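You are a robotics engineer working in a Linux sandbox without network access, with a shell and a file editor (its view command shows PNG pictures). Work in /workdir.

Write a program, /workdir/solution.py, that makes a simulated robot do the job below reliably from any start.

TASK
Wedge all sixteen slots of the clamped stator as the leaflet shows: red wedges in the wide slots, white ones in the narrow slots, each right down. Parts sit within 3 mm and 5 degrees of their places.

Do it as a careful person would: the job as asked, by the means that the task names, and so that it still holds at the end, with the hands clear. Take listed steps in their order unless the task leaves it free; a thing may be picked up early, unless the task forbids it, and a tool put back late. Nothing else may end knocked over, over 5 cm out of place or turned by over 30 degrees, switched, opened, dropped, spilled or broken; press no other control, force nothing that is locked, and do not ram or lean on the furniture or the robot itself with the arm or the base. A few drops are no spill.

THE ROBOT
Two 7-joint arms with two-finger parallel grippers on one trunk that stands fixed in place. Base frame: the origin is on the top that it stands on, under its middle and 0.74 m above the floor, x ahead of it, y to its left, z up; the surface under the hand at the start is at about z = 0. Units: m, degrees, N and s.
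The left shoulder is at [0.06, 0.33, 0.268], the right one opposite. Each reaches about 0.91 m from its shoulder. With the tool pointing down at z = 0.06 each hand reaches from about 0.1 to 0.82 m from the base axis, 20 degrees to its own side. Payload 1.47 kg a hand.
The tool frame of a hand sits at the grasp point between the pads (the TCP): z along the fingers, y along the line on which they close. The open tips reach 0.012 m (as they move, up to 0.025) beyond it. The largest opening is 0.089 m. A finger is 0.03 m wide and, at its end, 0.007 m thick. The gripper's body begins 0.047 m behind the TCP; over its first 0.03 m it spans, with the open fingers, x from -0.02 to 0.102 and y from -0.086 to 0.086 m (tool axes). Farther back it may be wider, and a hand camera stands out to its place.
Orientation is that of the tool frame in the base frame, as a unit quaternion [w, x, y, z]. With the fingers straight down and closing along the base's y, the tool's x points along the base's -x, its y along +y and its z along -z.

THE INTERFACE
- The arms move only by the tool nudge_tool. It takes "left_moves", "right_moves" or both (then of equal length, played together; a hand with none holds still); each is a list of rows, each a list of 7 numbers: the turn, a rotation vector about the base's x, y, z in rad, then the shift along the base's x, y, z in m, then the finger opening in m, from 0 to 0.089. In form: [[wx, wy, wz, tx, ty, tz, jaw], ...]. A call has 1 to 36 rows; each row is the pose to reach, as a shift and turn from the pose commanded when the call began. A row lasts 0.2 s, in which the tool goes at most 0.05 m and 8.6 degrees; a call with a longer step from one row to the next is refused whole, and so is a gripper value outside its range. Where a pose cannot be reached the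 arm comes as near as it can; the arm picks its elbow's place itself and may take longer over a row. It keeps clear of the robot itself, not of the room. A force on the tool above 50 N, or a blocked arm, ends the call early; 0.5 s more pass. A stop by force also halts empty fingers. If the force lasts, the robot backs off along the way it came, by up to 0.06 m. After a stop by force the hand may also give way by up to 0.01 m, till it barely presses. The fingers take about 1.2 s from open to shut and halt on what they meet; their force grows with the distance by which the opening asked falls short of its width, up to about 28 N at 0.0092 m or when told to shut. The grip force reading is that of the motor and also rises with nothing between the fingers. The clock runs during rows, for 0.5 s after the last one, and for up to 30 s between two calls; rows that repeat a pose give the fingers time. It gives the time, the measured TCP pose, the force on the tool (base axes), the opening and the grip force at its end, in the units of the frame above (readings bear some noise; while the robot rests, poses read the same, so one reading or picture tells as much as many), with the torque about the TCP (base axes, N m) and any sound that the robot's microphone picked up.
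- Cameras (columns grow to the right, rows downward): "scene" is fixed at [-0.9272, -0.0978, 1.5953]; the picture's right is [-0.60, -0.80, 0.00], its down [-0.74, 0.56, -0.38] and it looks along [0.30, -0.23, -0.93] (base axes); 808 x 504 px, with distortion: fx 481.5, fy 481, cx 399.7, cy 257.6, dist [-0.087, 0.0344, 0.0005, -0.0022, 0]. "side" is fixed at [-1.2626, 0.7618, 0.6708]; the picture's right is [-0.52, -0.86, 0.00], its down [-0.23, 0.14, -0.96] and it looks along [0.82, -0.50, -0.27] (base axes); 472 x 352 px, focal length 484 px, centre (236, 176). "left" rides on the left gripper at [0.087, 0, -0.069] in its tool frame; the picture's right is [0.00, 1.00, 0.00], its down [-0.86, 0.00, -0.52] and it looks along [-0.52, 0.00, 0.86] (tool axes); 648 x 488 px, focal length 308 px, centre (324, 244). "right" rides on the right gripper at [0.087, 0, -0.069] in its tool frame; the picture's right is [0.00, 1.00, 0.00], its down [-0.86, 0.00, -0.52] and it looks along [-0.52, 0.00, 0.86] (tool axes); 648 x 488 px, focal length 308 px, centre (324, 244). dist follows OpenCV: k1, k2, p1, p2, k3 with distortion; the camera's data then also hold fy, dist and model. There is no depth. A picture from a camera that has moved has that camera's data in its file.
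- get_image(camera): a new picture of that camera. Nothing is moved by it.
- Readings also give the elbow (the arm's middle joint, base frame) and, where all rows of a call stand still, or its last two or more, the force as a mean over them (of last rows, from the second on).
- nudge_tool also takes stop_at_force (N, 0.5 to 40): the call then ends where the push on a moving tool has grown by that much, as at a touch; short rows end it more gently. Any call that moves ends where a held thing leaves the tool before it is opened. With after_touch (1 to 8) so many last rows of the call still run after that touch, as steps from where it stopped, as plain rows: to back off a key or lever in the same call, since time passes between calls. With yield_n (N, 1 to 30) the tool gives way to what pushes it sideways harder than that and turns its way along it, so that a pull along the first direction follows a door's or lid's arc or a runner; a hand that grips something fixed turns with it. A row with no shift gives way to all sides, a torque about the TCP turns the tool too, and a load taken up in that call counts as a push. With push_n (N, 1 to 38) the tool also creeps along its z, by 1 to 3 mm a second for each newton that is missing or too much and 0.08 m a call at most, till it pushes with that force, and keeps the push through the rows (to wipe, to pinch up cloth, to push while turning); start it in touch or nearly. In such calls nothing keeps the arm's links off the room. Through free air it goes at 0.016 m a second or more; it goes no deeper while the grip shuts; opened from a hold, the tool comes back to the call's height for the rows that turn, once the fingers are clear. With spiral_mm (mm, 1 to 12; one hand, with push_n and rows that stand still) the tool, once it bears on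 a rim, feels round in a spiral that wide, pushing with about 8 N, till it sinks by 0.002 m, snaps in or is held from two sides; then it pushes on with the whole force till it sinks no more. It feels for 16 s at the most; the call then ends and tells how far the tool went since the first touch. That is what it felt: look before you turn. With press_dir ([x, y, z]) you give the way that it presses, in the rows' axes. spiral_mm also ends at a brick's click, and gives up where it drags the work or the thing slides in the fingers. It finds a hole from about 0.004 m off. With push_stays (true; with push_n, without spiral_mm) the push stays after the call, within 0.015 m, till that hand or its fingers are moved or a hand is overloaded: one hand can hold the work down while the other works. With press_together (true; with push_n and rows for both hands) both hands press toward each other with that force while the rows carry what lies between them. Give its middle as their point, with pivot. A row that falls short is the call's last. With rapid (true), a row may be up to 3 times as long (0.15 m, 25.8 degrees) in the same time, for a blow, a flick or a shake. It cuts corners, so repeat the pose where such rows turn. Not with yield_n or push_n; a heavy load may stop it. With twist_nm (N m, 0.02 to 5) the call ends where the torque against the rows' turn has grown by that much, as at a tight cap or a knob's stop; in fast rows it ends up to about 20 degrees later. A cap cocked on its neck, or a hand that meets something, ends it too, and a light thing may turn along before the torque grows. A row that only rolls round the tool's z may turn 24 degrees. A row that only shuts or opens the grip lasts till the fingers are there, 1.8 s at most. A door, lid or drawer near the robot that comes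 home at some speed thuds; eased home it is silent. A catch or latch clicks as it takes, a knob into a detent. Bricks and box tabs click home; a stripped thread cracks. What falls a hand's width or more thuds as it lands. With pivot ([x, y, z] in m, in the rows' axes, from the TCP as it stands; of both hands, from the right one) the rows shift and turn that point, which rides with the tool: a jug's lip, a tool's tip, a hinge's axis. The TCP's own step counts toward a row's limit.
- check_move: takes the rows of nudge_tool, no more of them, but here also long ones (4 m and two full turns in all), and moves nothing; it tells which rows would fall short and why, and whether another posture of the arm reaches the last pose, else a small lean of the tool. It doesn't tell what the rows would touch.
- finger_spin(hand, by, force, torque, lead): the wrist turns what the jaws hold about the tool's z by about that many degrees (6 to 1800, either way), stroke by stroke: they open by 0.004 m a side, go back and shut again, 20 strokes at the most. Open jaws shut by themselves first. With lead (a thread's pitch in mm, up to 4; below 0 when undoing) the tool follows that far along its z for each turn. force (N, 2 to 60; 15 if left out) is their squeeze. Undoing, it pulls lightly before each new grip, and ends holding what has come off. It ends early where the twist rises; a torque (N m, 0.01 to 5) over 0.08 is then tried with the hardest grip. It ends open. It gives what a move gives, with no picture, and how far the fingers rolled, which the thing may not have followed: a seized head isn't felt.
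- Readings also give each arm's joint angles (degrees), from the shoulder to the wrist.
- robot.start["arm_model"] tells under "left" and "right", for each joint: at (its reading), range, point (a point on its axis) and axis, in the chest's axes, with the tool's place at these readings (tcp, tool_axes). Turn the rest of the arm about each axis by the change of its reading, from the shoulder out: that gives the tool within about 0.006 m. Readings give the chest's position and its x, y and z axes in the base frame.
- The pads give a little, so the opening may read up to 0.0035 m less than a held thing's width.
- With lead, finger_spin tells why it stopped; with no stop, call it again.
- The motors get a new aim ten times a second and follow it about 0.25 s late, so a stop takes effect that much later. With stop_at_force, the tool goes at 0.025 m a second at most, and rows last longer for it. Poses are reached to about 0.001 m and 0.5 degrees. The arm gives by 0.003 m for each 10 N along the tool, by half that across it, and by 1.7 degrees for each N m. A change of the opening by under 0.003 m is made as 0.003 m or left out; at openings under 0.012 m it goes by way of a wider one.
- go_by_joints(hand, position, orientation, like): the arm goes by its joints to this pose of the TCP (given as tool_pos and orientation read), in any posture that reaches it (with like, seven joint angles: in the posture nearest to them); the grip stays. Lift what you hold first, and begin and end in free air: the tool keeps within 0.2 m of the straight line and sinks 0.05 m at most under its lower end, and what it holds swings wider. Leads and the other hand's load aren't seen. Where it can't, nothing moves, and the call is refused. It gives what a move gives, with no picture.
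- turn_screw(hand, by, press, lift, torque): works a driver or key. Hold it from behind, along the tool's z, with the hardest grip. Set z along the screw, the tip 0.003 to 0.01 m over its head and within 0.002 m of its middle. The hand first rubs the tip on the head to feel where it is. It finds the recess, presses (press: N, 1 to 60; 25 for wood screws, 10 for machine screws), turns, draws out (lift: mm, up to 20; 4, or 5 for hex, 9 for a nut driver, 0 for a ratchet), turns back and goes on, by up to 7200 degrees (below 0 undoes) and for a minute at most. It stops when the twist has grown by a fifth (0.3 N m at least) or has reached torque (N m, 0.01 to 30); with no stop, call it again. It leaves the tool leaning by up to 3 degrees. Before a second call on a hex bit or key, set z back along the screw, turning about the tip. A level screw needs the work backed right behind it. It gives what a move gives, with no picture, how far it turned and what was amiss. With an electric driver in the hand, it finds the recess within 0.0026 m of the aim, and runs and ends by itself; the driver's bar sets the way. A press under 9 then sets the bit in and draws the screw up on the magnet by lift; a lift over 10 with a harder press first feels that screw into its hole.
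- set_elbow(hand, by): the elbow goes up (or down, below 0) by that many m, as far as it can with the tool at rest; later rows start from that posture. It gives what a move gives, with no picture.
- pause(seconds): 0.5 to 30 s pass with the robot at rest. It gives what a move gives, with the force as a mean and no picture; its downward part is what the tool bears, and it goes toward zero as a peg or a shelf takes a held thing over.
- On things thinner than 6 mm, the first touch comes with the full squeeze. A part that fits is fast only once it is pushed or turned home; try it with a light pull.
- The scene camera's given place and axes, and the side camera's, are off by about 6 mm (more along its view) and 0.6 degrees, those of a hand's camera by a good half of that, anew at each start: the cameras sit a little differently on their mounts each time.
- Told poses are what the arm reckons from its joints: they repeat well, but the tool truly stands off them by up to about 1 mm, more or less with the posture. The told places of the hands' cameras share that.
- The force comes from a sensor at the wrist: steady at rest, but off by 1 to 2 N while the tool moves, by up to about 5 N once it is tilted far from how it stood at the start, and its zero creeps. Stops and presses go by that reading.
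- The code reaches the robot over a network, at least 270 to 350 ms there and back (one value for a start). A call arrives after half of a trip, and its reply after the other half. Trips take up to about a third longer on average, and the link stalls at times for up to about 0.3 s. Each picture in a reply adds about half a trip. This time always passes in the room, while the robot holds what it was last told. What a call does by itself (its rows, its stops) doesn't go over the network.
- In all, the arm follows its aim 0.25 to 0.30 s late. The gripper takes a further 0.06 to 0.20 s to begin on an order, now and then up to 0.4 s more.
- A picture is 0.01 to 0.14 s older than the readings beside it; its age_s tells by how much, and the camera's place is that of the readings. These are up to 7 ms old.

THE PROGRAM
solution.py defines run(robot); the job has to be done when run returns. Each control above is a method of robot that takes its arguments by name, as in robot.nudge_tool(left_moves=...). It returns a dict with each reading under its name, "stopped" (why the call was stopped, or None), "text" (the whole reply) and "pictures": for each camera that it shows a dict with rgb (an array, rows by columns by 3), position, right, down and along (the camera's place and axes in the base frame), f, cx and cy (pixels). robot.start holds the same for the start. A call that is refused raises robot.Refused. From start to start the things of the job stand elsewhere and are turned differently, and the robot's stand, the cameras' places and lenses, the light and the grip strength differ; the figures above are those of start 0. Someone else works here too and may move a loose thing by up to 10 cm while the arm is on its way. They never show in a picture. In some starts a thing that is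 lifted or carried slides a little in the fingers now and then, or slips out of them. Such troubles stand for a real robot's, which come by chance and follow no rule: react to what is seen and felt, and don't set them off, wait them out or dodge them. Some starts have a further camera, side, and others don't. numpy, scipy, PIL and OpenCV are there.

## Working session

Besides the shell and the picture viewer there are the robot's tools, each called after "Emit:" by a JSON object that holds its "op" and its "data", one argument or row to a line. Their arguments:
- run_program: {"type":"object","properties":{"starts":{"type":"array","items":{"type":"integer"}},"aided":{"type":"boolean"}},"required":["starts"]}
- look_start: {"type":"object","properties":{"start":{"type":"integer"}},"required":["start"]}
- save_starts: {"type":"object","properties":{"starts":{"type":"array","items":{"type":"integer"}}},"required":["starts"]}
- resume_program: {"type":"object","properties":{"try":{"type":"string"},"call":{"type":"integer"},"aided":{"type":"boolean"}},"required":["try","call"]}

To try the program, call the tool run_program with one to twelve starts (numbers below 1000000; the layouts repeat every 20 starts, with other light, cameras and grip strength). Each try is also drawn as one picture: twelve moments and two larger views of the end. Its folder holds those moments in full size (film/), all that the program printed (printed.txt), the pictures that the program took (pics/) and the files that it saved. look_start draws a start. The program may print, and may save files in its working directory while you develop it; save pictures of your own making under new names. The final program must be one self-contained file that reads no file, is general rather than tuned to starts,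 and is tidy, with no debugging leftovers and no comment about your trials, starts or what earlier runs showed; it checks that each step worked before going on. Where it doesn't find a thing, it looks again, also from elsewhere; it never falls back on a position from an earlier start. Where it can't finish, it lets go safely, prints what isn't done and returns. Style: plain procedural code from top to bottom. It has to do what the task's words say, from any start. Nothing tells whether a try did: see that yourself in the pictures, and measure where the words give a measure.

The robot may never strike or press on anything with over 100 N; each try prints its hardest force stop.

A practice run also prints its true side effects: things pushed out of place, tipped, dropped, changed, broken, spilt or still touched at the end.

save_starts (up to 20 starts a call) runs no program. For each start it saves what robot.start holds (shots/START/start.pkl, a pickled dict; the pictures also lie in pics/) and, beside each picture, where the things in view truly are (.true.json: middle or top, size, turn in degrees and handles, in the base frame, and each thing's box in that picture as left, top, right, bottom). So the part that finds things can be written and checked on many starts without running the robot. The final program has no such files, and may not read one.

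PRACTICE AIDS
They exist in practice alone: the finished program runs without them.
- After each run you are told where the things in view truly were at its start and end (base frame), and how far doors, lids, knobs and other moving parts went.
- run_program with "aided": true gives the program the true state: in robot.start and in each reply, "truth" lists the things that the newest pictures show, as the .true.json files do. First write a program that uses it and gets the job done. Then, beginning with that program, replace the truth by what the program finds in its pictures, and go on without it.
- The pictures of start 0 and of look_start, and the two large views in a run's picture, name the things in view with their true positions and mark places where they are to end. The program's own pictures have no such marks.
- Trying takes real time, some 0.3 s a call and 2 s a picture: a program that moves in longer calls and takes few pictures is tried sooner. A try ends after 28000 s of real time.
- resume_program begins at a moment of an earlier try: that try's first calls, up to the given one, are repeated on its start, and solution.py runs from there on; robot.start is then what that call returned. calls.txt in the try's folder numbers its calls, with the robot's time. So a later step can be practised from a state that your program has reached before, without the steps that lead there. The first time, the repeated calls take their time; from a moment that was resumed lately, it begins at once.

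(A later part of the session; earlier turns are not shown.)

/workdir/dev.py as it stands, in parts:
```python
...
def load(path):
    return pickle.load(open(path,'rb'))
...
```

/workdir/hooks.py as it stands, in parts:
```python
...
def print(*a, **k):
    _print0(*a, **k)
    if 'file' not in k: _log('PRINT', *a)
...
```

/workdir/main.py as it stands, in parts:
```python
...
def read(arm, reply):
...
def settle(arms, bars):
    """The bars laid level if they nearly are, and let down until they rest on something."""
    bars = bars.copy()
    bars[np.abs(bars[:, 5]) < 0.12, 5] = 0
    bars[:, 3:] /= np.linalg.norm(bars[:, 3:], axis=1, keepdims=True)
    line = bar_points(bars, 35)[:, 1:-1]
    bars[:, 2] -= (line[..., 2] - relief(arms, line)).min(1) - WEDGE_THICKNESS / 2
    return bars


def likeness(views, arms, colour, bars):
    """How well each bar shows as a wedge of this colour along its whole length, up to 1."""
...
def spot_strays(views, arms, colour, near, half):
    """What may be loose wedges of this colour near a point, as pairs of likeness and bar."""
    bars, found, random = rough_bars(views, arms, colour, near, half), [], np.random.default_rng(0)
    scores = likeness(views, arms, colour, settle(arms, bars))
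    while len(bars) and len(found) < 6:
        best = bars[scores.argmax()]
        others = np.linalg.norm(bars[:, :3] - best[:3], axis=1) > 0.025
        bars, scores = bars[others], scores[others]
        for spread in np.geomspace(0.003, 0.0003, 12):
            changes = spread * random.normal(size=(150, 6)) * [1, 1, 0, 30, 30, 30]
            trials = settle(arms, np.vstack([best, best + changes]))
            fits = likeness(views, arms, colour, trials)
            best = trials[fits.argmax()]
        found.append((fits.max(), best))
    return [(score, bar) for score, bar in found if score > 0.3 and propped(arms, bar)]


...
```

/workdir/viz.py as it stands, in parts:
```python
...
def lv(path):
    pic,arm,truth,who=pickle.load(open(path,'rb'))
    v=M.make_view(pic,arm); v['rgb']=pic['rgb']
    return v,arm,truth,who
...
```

```bash
cd /workdir && ./lg 023_start49 'look_round|image' 260 | awk '/^196 /{c=1} c' | head -42; ls start0/pics view | head -30
```

```text
196 491.0 nudge r pick_up<fetch_stray [0.3235, -0.0425, 0.1601] F [0.8, 0.1, 0.3] w 0.0028 [46, -9, 1, 139, 0, 50, 4]  
       fetch_stray -> None
197 495.0 nudge r travel<lay_down [0.3251, 0.1013, 0.1603] F [0.8, 0.0, 0.3] w 0.0028 [50, 11, 8, 115, -2, 53, -60]  
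198 501.6 nudge r lay_down<wedge_slots [0.3254, 0.1013, 0.0253] F [0.9, -0.1, 0.8] w 0.0028 [52, 25, 5, 120, -4, 34, -58] stopped in row 29 (right hand): the force on the tool changed by as much as was asked; the commanded pose now lies on the row's line, as f
199 503.7 nudge r lay_down<wedge_slots [0.3252, 0.1011, 0.0342] F [0.6, 0.0, 0.2] w 0.0148 [52, 24, 5, 120, -4, 35, -58]  
200 506.0 nudge r lay_down<wedge_slots [0.3469, 0.1134, 0.0338] F [0.7, -0.2, 0.2] w 0.0148 [51, 27, 5, 115, -4, 37, -59]  
201 507.8 nudge r lay_down<wedge_slots [0.3469, 0.1135, 0.1598] F [0.9, -0.2, 0.3] w 0.0148 [50, 15, 7, 109, -2, 55, -61]  
       lay_down -> None
202 512.3 nudge r travel<filled_slots [0.3529, -0.0672, 0.1493] F [0.8, 0.0, 0.4] w 0.0888 [29, -1, -1, 134, 32, 61, -127]  
      truth [('wide', [0.326, 0.1, 0.004], -146.0, 90)]
       filled_slots -> {0, 3}
      truth [('wide', [0.326, 0.1, 0.004], -146.0, 90)]
      truth [('wide', [0.326, 0.1, 0.004], -146.0, 90)]
      truth [('wide', [0.326, 0.1, 0.004], -146.0, 90)]
      truth [('wide', [0.326, 0.1, 0.004], -146.0, 90)]
       spot [(0.6, [0.326, 0.102, 0.005, -0.507, 0.852, 0.134]), (0.58, [0.326, 0.101, 0.001, -0.501, 0.865, 0.0]), (0.39, [0.159, 0.173, 0.043, 0.188, -0.001, 0.982]), (0.34, [0.187, 0.153, 0.044, 0.088, 0.019, 0.996])]
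       find_strays -> [(np.float64(0.6036498887311742), array([ 0.3257,  0.1015,  0.0047, -0.5068,  0.8516,  0.1337])), (np.float64(0.577711990088778), array([ 0.326 ,  0.1011,  0.0014, -0.501 ,  0.8654,  0.    ])), (np.float64(0.3884515377303394), array([ 0.1
      truth [('wide', [0.326, 0.1, 0.004], -146.0, 90)]
      truth [('wide', [0.326, 0.1, 0.004], -146.0, 90)]
      truth [('wide', [0.326, 0.1, 0.004], -146.0, 90)]
      truth [('wide', [0.326, 0.1, 0.004], -146.0, 90)]
       spot [(0.6, [0.326, 0.101, 0.005, 0.503, -0.854, -0.134]), (0.58, [0.326, 0.101, 0.001, 0.505, -0.863, 0.0])]
       plan 62 [(array([ 0.3168,  0.1165, -1.0389]), np.float64(0.01800000000000003), np.float64(-0.004830228557616027))] offset [array([ 0.018, -0.   ])]
220 552.4 nudge r travel<pick_up<fetch_stray [0.3168, 0.1167, 0.1602] F [0.8, -0.1, 0.2] w 0.0176 [50, 12, 10, 112, -2, 54, -58]  
221 559.2 nudge r pick_up<fetch_stray [0.3168, 0.1169, 0.0254] F [0.6, -0.2, 0.9] w 0.0176 [53, 26, 6, 117, -5, 35, -56] stopped in row 30 (right hand): the force on the tool changed by as much as was asked; the commanded pose now lies on the row's line, as fa
222 561.3 nudge r pick_up<fetch_stray [0.3168, 0.117, 0.0254] F [0.8, -0.2, 0.4] w 0.0028 [53, 26, 6, 117, -5, 35, -56]  
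223 563.4 nudge r pick_up<fetch_stray [0.3168, 0.1169, 0.0457] F [0.7, 0.0, 0.3] w 0.0028 [53, 24, 7, 117, -4, 38, -57]  
224 566.1 nudge r pick_up<fetch_stray [0.3165, 0.1167, 0.1605] F [0.8, -0.2, 0.2] w 0.0028 [51, 12, 9, 112, -2, 54, -58]  
       fetch_stray -> None
225 568.0 nudge r travel<lay_down [0.3165, 0.1167, 0.1602] F [0.8, -0.3, 0.2] w 0.0028 [51, 12, 9, 112, -2, 54, -58]  
226 574.7 nudge r lay_down<wedge_slots [0.3154, 0.1167, 0.0252] F [0.7, -0.4, 1.0] w 0.0028 [53, 26, 6, 118, -5, 35, -56] stopped in row 29 (right hand): the force on the tool changed by as much as was asked; the commanded pose now lies on the row's line, as f
227 576.6 nudge r lay_down<wedge_slots [0.3157, 0.1169, 0.0344] F [0.6, 0.0, 0.1] w 0.0148 [53, 25, 7, 118, -5, 36, -56]  
228 578.6 nudge r lay_down<wedge_slots [0.3371, 0.1294, 0.0339] F [0.7, -0.2, 0.3] w 0.0148 [52, 28, 6, 112, -5, 39, -57]  
229 580.5 nudge r lay_down<wedge_slots [0.3371, 0.1288, 0.1599] F [0.7, 0.0, 0.1] w 0.0148 [50, 16, 9, 107, -3, 56, -59]  
       lay_down -> None
230 585.0 nudge r travel<filled_slots [0.3539, -0.0671, 0.1497] F [0.9, -0.1, 0.3] w 0.0888 [28, -1, 0, 134, 32, 61, -127]  
      truth [('wide', [0.325, 0.1, 0.004], -148.0, 90)]
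       filled_slots -> {0, 3}
      truth [('wide', [0.325, 0.1, 0.004], -148.0, 90)]
      truth [('wide', [0.325, 0.1, 0.004], -148.0, 90)]
      truth [('wide', [0.325, 0.1, 0.004], -148.0, 90)]
      truth [('wide', [0.325, 0.1, 0.004], -148.0, 90)]
start0/pics:
000_left.json
000_left.png
000_right.json
000_right.png
000_scene.json
000_scene.png
000_side.json
000_side.png

view:
a.png
b.png
c.png
m0.png
m1.png
ms.png
```

```bash
cd /workdir && cat > t31.py <<'E'
import glob,re,ast,numpy as np
rows=[]
for f in sorted(glob.glob('runs/02[23]_*/log.txt')):
    L=open(f).read().split('\n'); bar=None; tr=None
    for i,l in enumerate(L):
        s=l.strip()
        if s.startswith('spot [('): bar=ast.literal_eval(s[5:])[0][1]
        if s.startswith('truth'): tr=ast.literal_eval(s[6:])
        if s.startswith('plan ') and i+1<len(L) and 'travel<pick_up' in L[i+1]:
            n=int(s.split()[1]); m=re.search(r'array\(\[([^\]]*)\]\), (?:np.float64\()?([-0-9.e]+)\)?, (?:np.float64\()?([-0-9.e]+)',s)
            pose=[float(x) for x in m.group(1).split(',')]
            j=i+1; ws=[]
            while 'pick_up' in L[j]:
                ws.append(float(re.search(r' w ([-0-9.]+)',L[j]).group(1))); j+=1
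            pos=[float(x) for x in re.search(r'\[([^\]]*)\]',L[i+1]).group(1).split(',')]
            first=np.hypot(pos[0]-pose[0],pos[1]-pose[1])<0.003
            tw=abs((np.degrees(pose[2]-np.arctan2(bar[4],bar[3]))+90)%180-90)
            ok=ws[-1]>0.001 and abs(ws[-1]-ws[0])>0.002
            off=re.search(r'offset \[array\(\[([^\]]*)\]',s).group(1)
            rows.append((round(tw) if first else -1,round(abs(bar[5]),1),n,ok,ws[0],ws[-1],round(bar[2],3),off,f[5:16]))
import collections
c=collections.defaultdict(lambda:[0,0])
for r in rows: c[(r[0],r[1]>0.15)][0]+=r[3]; c[(r[0],r[1]>0.15)][1]+=1
for k in sorted(c): print(k,c[k])
for r in sorted(rows):
    if r[0]!=0 or not r[3]: print(*r)
E
python3 t31.py
```

```text
(-1, False) [2, 9]
(0, False) [84, 95]
(0, True) [5, 6]
(20, False) [3, 4]
(35, False) [3, 5]
(35, True) [0, 1]
(55, True) [0, 3]
(70, False) [2, 10]
(70, True) [0, 4]
(90, False) [1, 4]
(90, True) [1, 3]
-1 0.0 6 False 0.0445 0.0439 0.001 0.012 , 0.0033 023_start42
-1 0.0 8 False 0.0191 0.0 0.001 -0.012, -0.    023_start55
-1 0.0 8 True 0.0273 0.0059 0.001  0.009, -0.    022_start24
-1 0.0 9 False 0.026 0.026 0.001 -0.012,  0.    023_start55
-1 0.0 20 True 0.0156 0.006 0.001 -0.028, -0.    022_start20
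-1 0.0 23 False 0.0623 0.0623 0.001 0., 0. 023_start55
-1 0.0 34 False 0.0152 0.0 0.001 0., 0. 023_start55
-1 0.0 34 False 0.0196 0.0196 0.001 0., 0. 023_start55
-1 0.0 34 False 0.058 0.058 0.001 0., 0. 023_start55
0 0.0 1 False 0.0116 0.0 0.027 0., 0. 022_start25
0 0.0 1 False 0.0123 0.0 0.027 0., 0. 022_start25
0 0.0 2 False 0.0119 0.0119 0.027 0., 0. 022_start30
0 0.0 2 False 0.012 0.012 0.027 -0.009, -0.    023_start40
0 0.0 7 False 0.0249 0.0249 0.027 0., 0. 022_start25
0 0.0 9 False 0.0155 0.0 0.027 0., 0. 023_start40
0 0.0 10 False 0.0236 0.0228 0.027 0., 0. 022_start25
0 0.0 36 False 0.0144 0.0 0.001 0.018, 0.    023_start40
0 0.0 78 False 0.0179 0.0 0.001  0.018, -0.    023_start48
0 0.0 192 False 0.0156 0.0 0.019  0.018, -0.    022_start24
0 0.1 222 False 0.0155 0.0159 0.022 0.018, 0.    022_start39
0 0.9 73 False 0.0155 0.0 0.063  0.018, -0.    023_start40
20 0.0 7 False 0.026 0.0 0.001  0.012 , -0.0038 022_start24
20 0.0 11 True 0.0212 0.006 0.001  0.024, -0.006 023_start47
20 0.0 12 True 0.0227 0.0084 0.001 -0.024,  0.006 023_start53
20 0.0 36 True 0.0293 0.0084 0.001 0., 0. 023_start40
35 0.0 1 False 0.027 0.027 0.001  0.012, -0.006 022_start21
35 0.0 8 True 0.0348 0.0084 0.001  0.012 , -0.0057 023_start41
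35 0.0 10 False 0.026 0.026 0.001 0.024, 0.01  023_start42
35 0.0 25 True 0.0243 0.006 0.019 -0.024,  0.01  022_start22
35 0.1 2 True 0.0289 0.0029 0.005 -0.012, -0.006 023_start48
35 0.9 4 False 0.0232 0.0232 0.061 -0.012 , -0.0012 023_start40
55 0.3 4 False 0.0236 0.0 0.028 -0.024 , -0.0151 023_start23
55 0.4 6 False 0.0232 0.0 0.028 -0.024 , -0.0149 023_start23
55 0.9 2 False 0.0252 0.0 0.059 -0.012 , -0.0003 023_start40
70 0.0 3 False 0.0125 0.0 0.001 -0.024 , -0.0201 023_start46
70 0.0 3 False 0.0128 0.0 0.001 -0.024 , -0.0201 023_start46
70 0.0 3 True 0.0548 0.0084 0.001 -0.012 , -0.0033 023_start46
70 0.0 4 False 0.0549 0.0549 0.001 0.012 , 0.0033 023_start42
70 0.0 5 False 0.0189 0.0 0.001  0.024 , -0.0184 023_start55
70 0.0 5 False 0.0549 0.0549 0.001 0.012 , 0.0033 023_start42
70 0.0 8 False 0.0616 0.0612 0.001 0., 0. 023_start41
70 0.0 8 True 0.0548 0.0084 0.001 -0.012 , -0.0033 022_start30
70 0.0 12 False 0.0528 0.0528 0.019 -0.012 , -0.0042 023_start23
70 0.1 12 False 0.0517 0.0517 0.023 -0.012 , -0.0042 023_start23
70 0.2 2 False 0.0191 0.0 0.007 -0.024 , -0.0178 023_start47
70 0.2 14 False 0.0517 0.0517 0.023 -0.012 , -0.0042 023_start23
70 0.2 16 False 0.0517 0.0511 0.024 -0.012 , -0.0042 023_start23
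70 0.3 1 False 0.014 0.0 0.009 -0.024 , -0.0179 023_start47
90 0.0 8 False 0.0621 0.0621 0.001 -0.012,  0.    023_start55
90 0.0 8 False 0.0621 0.0621 0.001 -0.012, -0.    023_start55
90 0.0 16 True 0.062 0.0519 0.001 0., 0. 023_start40
90 0.0 23 False 0.0623 0.0623 0.001 0., 0. 023_start55
90 0.2 4 True 0.0608 0.0521 0.005  0.012, -0.    023_start23
90 0.3 3 False 0.0547 0.0 0.009 -0.012,  0.    023_start47
90 0.3 3 False 0.0559 0.0559 0.008 -0.012,  0.    023_start47
```

```bash
cd /workdir && cat viz.py; grep -l -i leaflet *.py; ls pics | head; ls runs | head -20
```

```text
import main as M, numpy as np, cv2, pickle, glob
np.set_printoptions(precision=2,suppress=True,linewidth=200)
def lv(path):
    pic,arm,truth,who=pickle.load(open(path,'rb'))
    v=M.make_view(pic,arm); v['rgb']=pic['rgb']
    return v,arm,truth,who
def big(v,s=2):
    im=cv2.resize(v['rgb'],None,fx=s,fy=s,interpolation=cv2.INTER_CUBIC)
    m=cv2.resize(v['free'],None,fx=s,fy=s)>0.5
    cs,_=cv2.findContours(m.astype(np.uint8),cv2.RETR_LIST,cv2.CHAIN_APPROX_NONE);cv2.drawContours(im,cs,-1,(0,120,255),1)
    return im
def dots(im,uv,c,s=2,r=1):
    for u,w in np.reshape(uv,(-1,2)): cv2.circle(im,(int((u+.5)*s),int((w+.5)*s)),r,c,-1)
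def save(name,ims,cols=2):
    ims=list(ims)+[np.zeros_like(ims[0])]*(-len(ims)%cols)
    cv2.imwrite(name,np.vstack([np.hstack(ims[i:i+cols]) for i in range(0,len(ims),cols)])[:,:,::-1])
def views(d,who=None):
    for f in sorted(glob.glob(d+'/v*.pkl')):
        if who is None or pickle.load(open(f,'rb'))[3] in who.split(): yield f
main.py
main_v4.py
main_v5.py
solution.py
t10.py
t11.py
002_start1
003_start0
004_start0
005_start0
006_start0
007_start0
009_start0
010_start1
010_start11
010_start4
011_start1
012_start14
013_start10
013_start2
013_start24
013_start31
013_start34
013_start5
013_start7
013_start9
```

View /workdir/runs/023_start48/film.png

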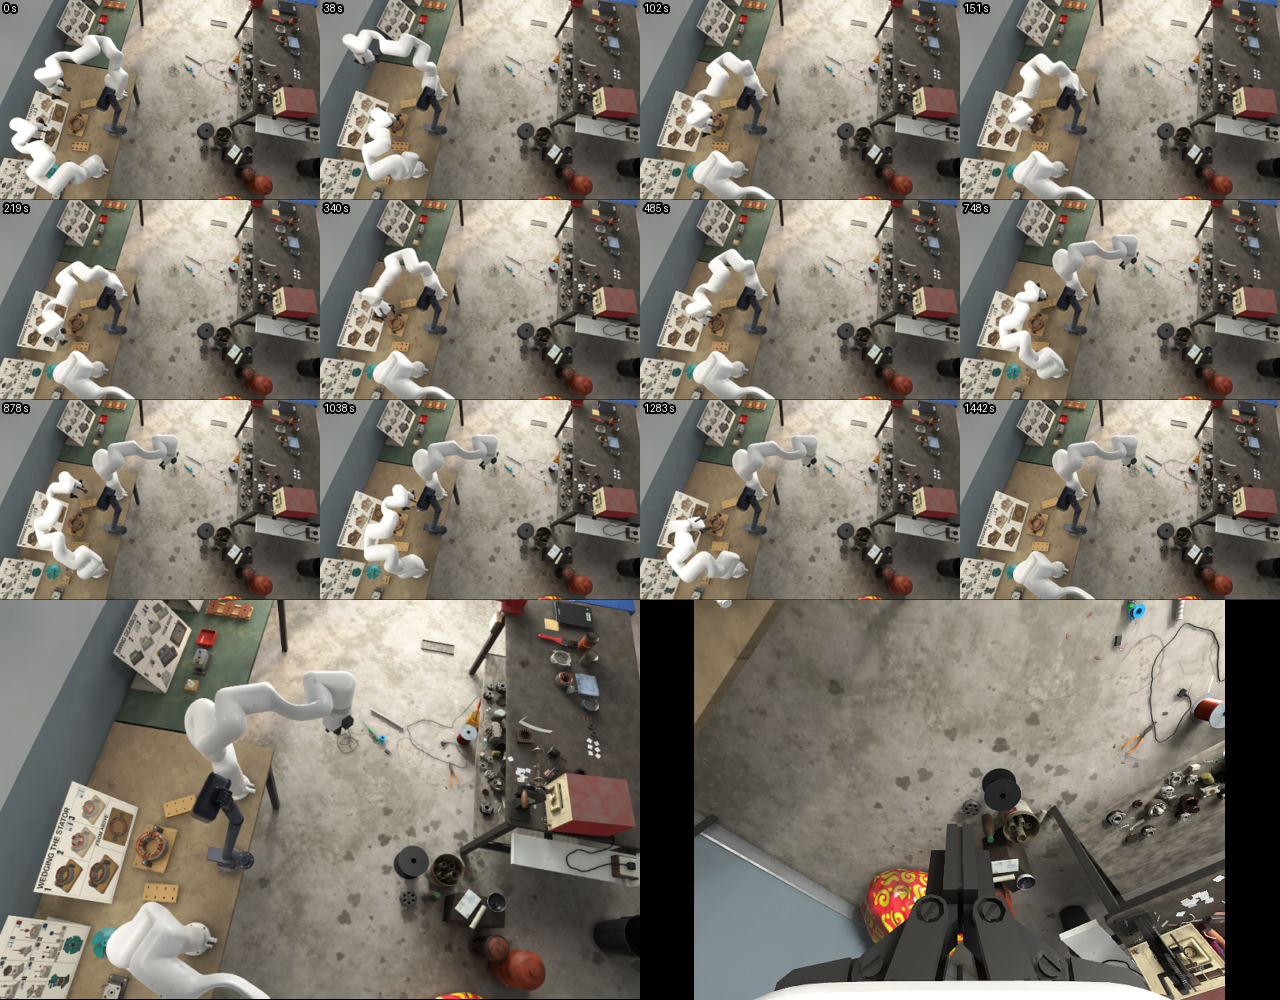

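```bash
cd /workdir && ls runs/002_start1 runs/003_start0 runs/002_start1/pics runs/003_start0/pics | head -50; cat x1.py | head -30
```

```text
runs/002_start1:
pics

runs/002_start1/pics:
000_left.json
000_left.png
000_right.json
000_right.png
000_scene.json
000_scene.png
000_side.json
000_side.png

runs/003_start0:
calls.txt
e00.pkl
e00.png
e01.pkl
e01.png
e02.pkl
e02.png
e03.pkl
e03.png
e04.pkl
e04.png
e05.pkl
e05.png
e06.pkl
e06.png
e07.pkl
e07.png
e08.pkl
e08.png
e09.pkl
e09.png
e10.pkl
e10.png
e11.pkl
e11.png
e12.pkl
e12.png
e13.pkl
e13.png
e14.pkl
e14.png
e15.pkl
e15.png
e16.pkl
e16.png
e17.pkl
def fk(robot, name, q):
    m = robot.start['arm_model'][name]
    Rm, t = np.eye(3), np.zeros(3)
    for a, p, ax, v in zip(m['at'], m['point'], m['axis'], q):
        r = Rotation.from_rotvec(np.radians(v - a) * np.array(ax)).as_matrix()
        t = t + Rm @ (np.array(p) - r @ p); Rm = Rm @ r
    return Rm @ m['tcp'] + t + robot.start['chest position'], Rm @ np.array(m['tool_axes']).T
def _TEST(robot):
    import re
    R, L = new_arm(robot, 'right', -1), new_arm(robot, 'left', 1)
    first = True
    park(robot, L)
    for j1, j2 in ((-30,-5),(-60,-5),(-90,-5),(-120,-5),(-150,-5),(-120,15)):
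        q = [j1, j2, 0, 90, 0, 90+j2, -120]
        p, rot = fk(robot, 'left', q)
        x, y, z, w = Rotation.from_matrix(rot).as_quat()
        robot.go_by_joints(hand='left', position=p.tolist(), orientation=[w, x, y, z], like=q)
        if first:
            travel(robot, R, np.array([.27,.12,.25]), (np.radians(-90),0,0), AJAR)
        robot.get_image(camera='scene')
        _log('PARK', j1, j2, p)
        for d, yw in ((-15,-117),(-35,-117),(-35,63),(-50,-71),(-50,-251),(-50,-100),(-65,-251),(-65,-90)):
            res=[]
            for z in (0.16,0.062):
                rows=[]
                ds=[.2,.17,.16,.15,.14,.13,.12,.11,.10]
                w=Rotation.from_matrix(attitude((np.radians(yw),0,0))@attitude(R['angles']).T).as_rotvec()
                for r in ds:
                    rows.append([*w,*(at(L['shoulder']+r*heading(np.radians(d)),z)-R['aim']),AJAR])
                t=robot.r.check_move(right_moves=np.array(rows).tolist())['text']
```

```bash
cd /workdir && python3 - <<'E'
import cv2,glob,numpy as np
fs=sorted(glob.glob('runs/003_start0/e*.png'))
ims=[cv2.resize(cv2.imread(f),(216,163)) for f in fs]
for i,im in enumerate(ims): cv2.putText(im,str(i),(4,16),0,.6,(0,0,255),2)
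ims+=[ims[0]*0]*(-len(ims)%6)
cv2.imwrite('view/a.png',np.vstack([np.hstack(ims[i:i+6]) for i in range(0,len(ims),6)]))
E
```

```text
(no output)
```

View /workdir/view/a.png

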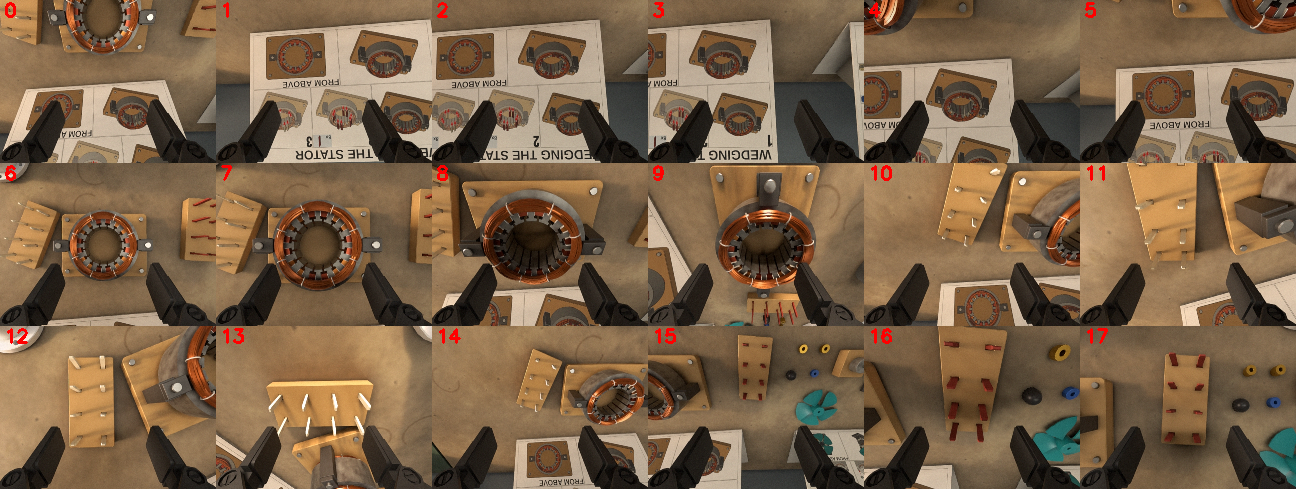

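```bash
cd /workdir && python3 - <<'E'
import cv2,numpy as np
a=cv2.rotate(cv2.imread('runs/003_start0/e01.png'),cv2.ROTATE_180)
b=cv2.imread('runs/003_start0/e13.png')[150:400,130:520]
cv2.imwrite('view/a.png',np.vstack([cv2.resize(a[:400,:600],None,fx=2,fy=2,interpolation=cv2.INTER_CUBIC),cv2.resize(b,(1200,770),interpolation=cv2.INTER_CUBIC)[:600]]))
E
```

```text
(no output)
```

View /workdir/view/a.png

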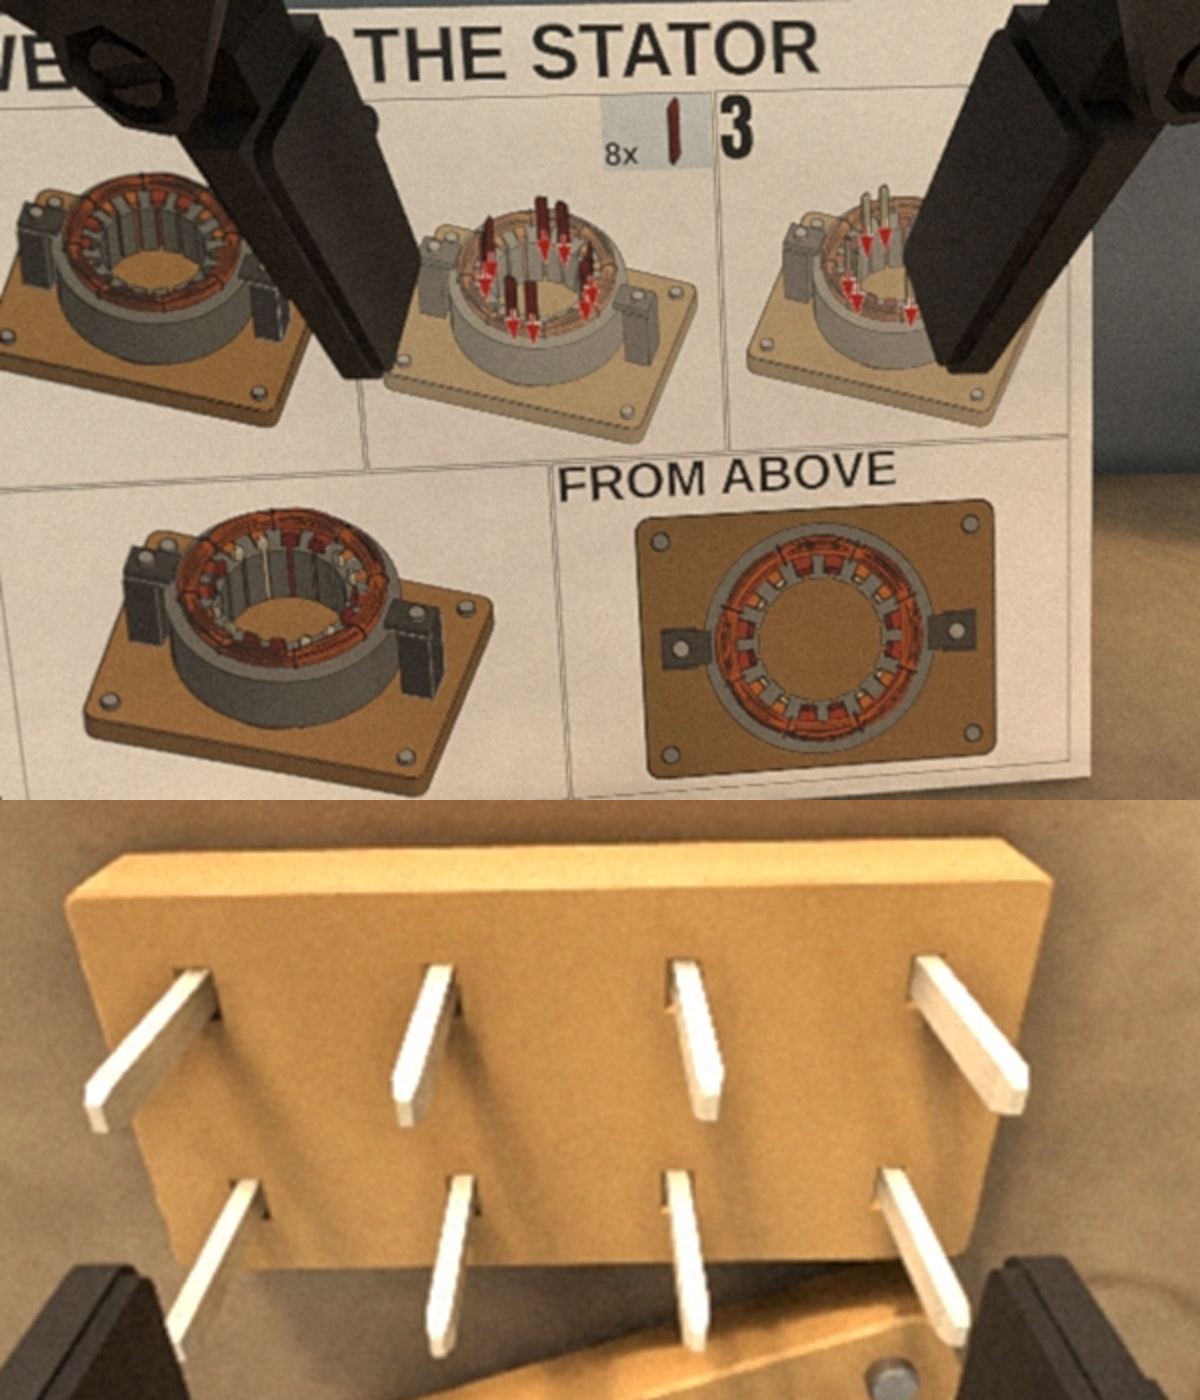

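```bash
cd /workdir && cat > t32.py <<'E'
# collect cases: 4 views + truth of strays
from viz import *
import re
C=[]
for run in sorted(glob.glob('runs/02[23]_*')):
    L=open(run+'/log.txt').read().split('\n'); last={}; grp=[]; seen=[]
    for l in L:
        m=re.match(r'(\d+) image (\w+) (\S+)',l)
        if not m: continue
        f=f'{run}/v{int(m.group(1)):04d}.pkl'
        if m.group(3).startswith('look_round<fetch_stray'):
            grp.append(f)
            if len(grp)==4:
                P=[pickle.load(open(g,'rb')) for g in grp]
                arm=P[-1][1]; o=pickle.load(open(last['left' if arm['name']=='right' else 'right'],'rb'))[1]
                ts={(t['name'],tuple(t['centre'])):t for p in P for t in p[2] if t['name'].endswith('wedge') and 12<t['tilt']<170 and t['centre'][2]<0.1}
                for t in ts.values():
                    if np.linalg.norm(np.subtract(t['centre'],arm['pos'])[:2])<0.09 and not any(np.linalg.norm(np.subtract(t['centre'],s))<0.003 for s in seen):
                        seen.append(t['centre']); C.append((list(grp),arm,o,t))
                grp=[]
        else: grp=[]
        last[m.group(2)]=f
pickle.dump(C,open('cases.pkl','wb')); print(len(C))
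E
python3 t32.py; cat > t33.py <<'E'
from viz import *
import sys,importlib,time
from multiprocessing import Pool
Mod=importlib.import_module(sys.argv[1])
C=pickle.load(open('cases.pkl','rb'))
def one(c):
    fs,arm,o,t=c
    vs=[lv(f)[0] for f in fs]; col='red' if t['name'][0]=='w' else 'white'
    if o['block'] is None: return None
    arms=[arm,dict(o,pockets=[]) if o['name']=='right' and col=='white' else o]
    r=Mod.spot_strays(vs,arms,col,np.array(t['centre']),0.04)
    if not r: return (fs[0][5:-4],t,0,None)
    return (fs[0][5:-4],t,*max(r,key=lambda p:p[0]))
if __name__=='__main__':
    cv2.setNumThreads(1)
    R=[r for r in Pool(2).map(one,C) if r]; bad=0
    for f,t,s,b in R:
        if b is None: print(f,t['name'],t['centre'],t['tilt'],'NONE'); bad+=1; continue
        e=(b[:3]-t['centre'])*1000; dt=abs(b[5])-abs(np.cos(np.radians(t['tilt'])))
        if np.abs(e).max()>3.2 or abs(dt)>0.1:
            bad+=1; print(f,t['name'][:4],t['centre'],t['tilt'],round(s,2),e.round(1),round(abs(b[5]),2))
    print(bad,len(R))
E
cp main.py mA.py; time python3 t33.py mA
```

```text
126
022_start25/v0622 narr [0.336, 0.001, 0.029] 90 0.47 [1.2 2.5 1.7] 0.13
022_start39/v0356 narr [0.326, -0.227, 0.003] 90 0.6 [-0.6 -0.2  1.4] 0.12
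022_start39/v0384 narr [0.236, -0.223, 0.021] 90 0.72 [-0.2 -0.1  1.3] 0.12
023_start23/v0627 narr [0.269, -0.079, 0.02] 90 0.65 [-1.3 -3.   2.8] 0.14
023_start23/v0709 narr [0.269, -0.073, 0.02] 90 0.34 [-2.4 -5.1  7.2] 0.32
023_start23/v0925 narr [0.269, -0.084, 0.02] 90 0.42 [-0.4 -6.3  2.5] 0.13
023_start23/v0982 narr [0.271, -0.087, 0.02] 90 0.38 [-1.3 -4.5  4.1] 0.19
023_start23/v1082 narr [0.282, -0.089, 0.02] 90 0.5 [-1.9 -3.5  8.4] 0.37
023_start40/v0454 narr [0.256, -0.109, 0.051] 18 0.41 [ 0.1 -1.7  9.1] 0.93
023_start42/v0415 narr [0.213, -0.09, 0.02] 90 0.54 [-5.4 -0.3  0.4] 0.21
023_start46/v0356 narrow wedge [0.242, -0.085, 0.003] 90 NONE
023_start46/v0411 narrow wedge [0.233, -0.086, 0.003] 90 NONE
023_start47/v0446 wide wedge [0.295, 0.153, 0.002] 90 NONE
023_start47/v1027 narr [0.2, -0.053, 0.002] 90 0.73 [-0.9 -1.2  2.3] 0.12
023_start48/v0339 narr [0.342, -0.118, 0.003] 90 0.52 [-0.   1.7  1.7] 0.13
023_start48/v0367 narr [0.196, -0.062, 0.003] 90 0.72 [0.8 1.8 1.4] 0.12
023_start49/v0612 wide [0.179, 0.129, 0.022] 90 0.63 [-0.7  0.8  0.6] 0.13
023_start49/v1047 narr [0.31, -0.028, 0.029] 90 0.45 [1.1 0.7 2.7] 0.18
023_start49/v1102 narrow wedge [0.32, -0.044, 0.029] 90 NONE
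023_start49/v1209 narr [0.324, -0.227, 0.021] 90 0.67 [-0.7 -0.2  1.3] 0.12
20 67
real	0m50.115s
user	1m31.013s
sys	0m2.243s
```

```bash
cd /workdir && python3 - <<'E'
s=open('main.py').read()
a=s.replace("np.abs(bars[:, 5]) < 0.12","np.abs(bars[:, 5]) < 0.22")
open('mA.py','w').write(a)
b=a.replace("""            fits = likeness(views, arms, colour, trials)
""","""            fits = likeness(views, arms, colour, trials) - 0.06 * (trials[:, 5] != 0)
""").replace("""            trials = settle(arms, np.vstack([best, best + changes]))
""","""            trials = settle(arms, np.vstack([best, best + changes, (best + changes[:50]) * [1, 1, 1, 1, 1, 0]]))
""")
open('mB.py','w').write(b)
E
python3 t33.py mA; python3 t33.py mB
```

```text
023_start23/v0627 narr [0.269, -0.079, 0.02] 90 0.38 [  1.1 -10.5  -0.6] 0.0
023_start23/v0709 narr [0.269, -0.073, 0.02] 90 0.34 [-2.4 -5.1  7.2] 0.32
023_start23/v0925 narrow wedge [0.269, -0.084, 0.02] 90 NONE
023_start23/v0982 narrow wedge [0.271, -0.087, 0.02] 90 NONE
023_start23/v1082 narr [0.282, -0.089, 0.02] 90 0.5 [-1.9 -3.5  8.4] 0.37
023_start40/v0454 narr [0.256, -0.109, 0.051] 18 0.41 [ 0.1 -1.7  9.1] 0.93
023_start42/v0415 narr [0.213, -0.09, 0.02] 90 0.55 [-7.  -0.5 -0.6] 0.0
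023_start47/v0446 wide wedge [0.295, 0.153, 0.002] 90 NONE
023_start48/v0339 narr [0.342, -0.118, 0.003] 90 0.51 [-0.5  1.9  3.7] 0.21
023_start49/v1102 narr [0.32, -0.044, 0.029] 90 0.42 [0.7 1.8 3.7] 0.22
10 67
023_start23/v0627 narr [0.269, -0.079, 0.02] 90 0.38 [  1.1 -10.5  -0.6] 0.0
023_start23/v0709 narrow wedge [0.269, -0.073, 0.02] 90 NONE
023_start23/v0925 narrow wedge [0.269, -0.084, 0.02] 90 NONE
023_start23/v0982 narrow wedge [0.271, -0.087, 0.02] 90 NONE
023_start23/v1082 narr [0.282, -0.089, 0.02] 90 0.44 [-1.9 -3.5  8.4] 0.37
023_start40/v0454 narr [0.256, -0.109, 0.051] 18 0.35 [ 0.1 -1.7  9.1] 0.93
023_start42/v0415 narr [0.213, -0.09, 0.02] 90 0.54 [-6.9 -0.4 -0.6] 0.0
023_start47/v0446 wide wedge [0.295, 0.153, 0.002] 90 NONE
8 67
```

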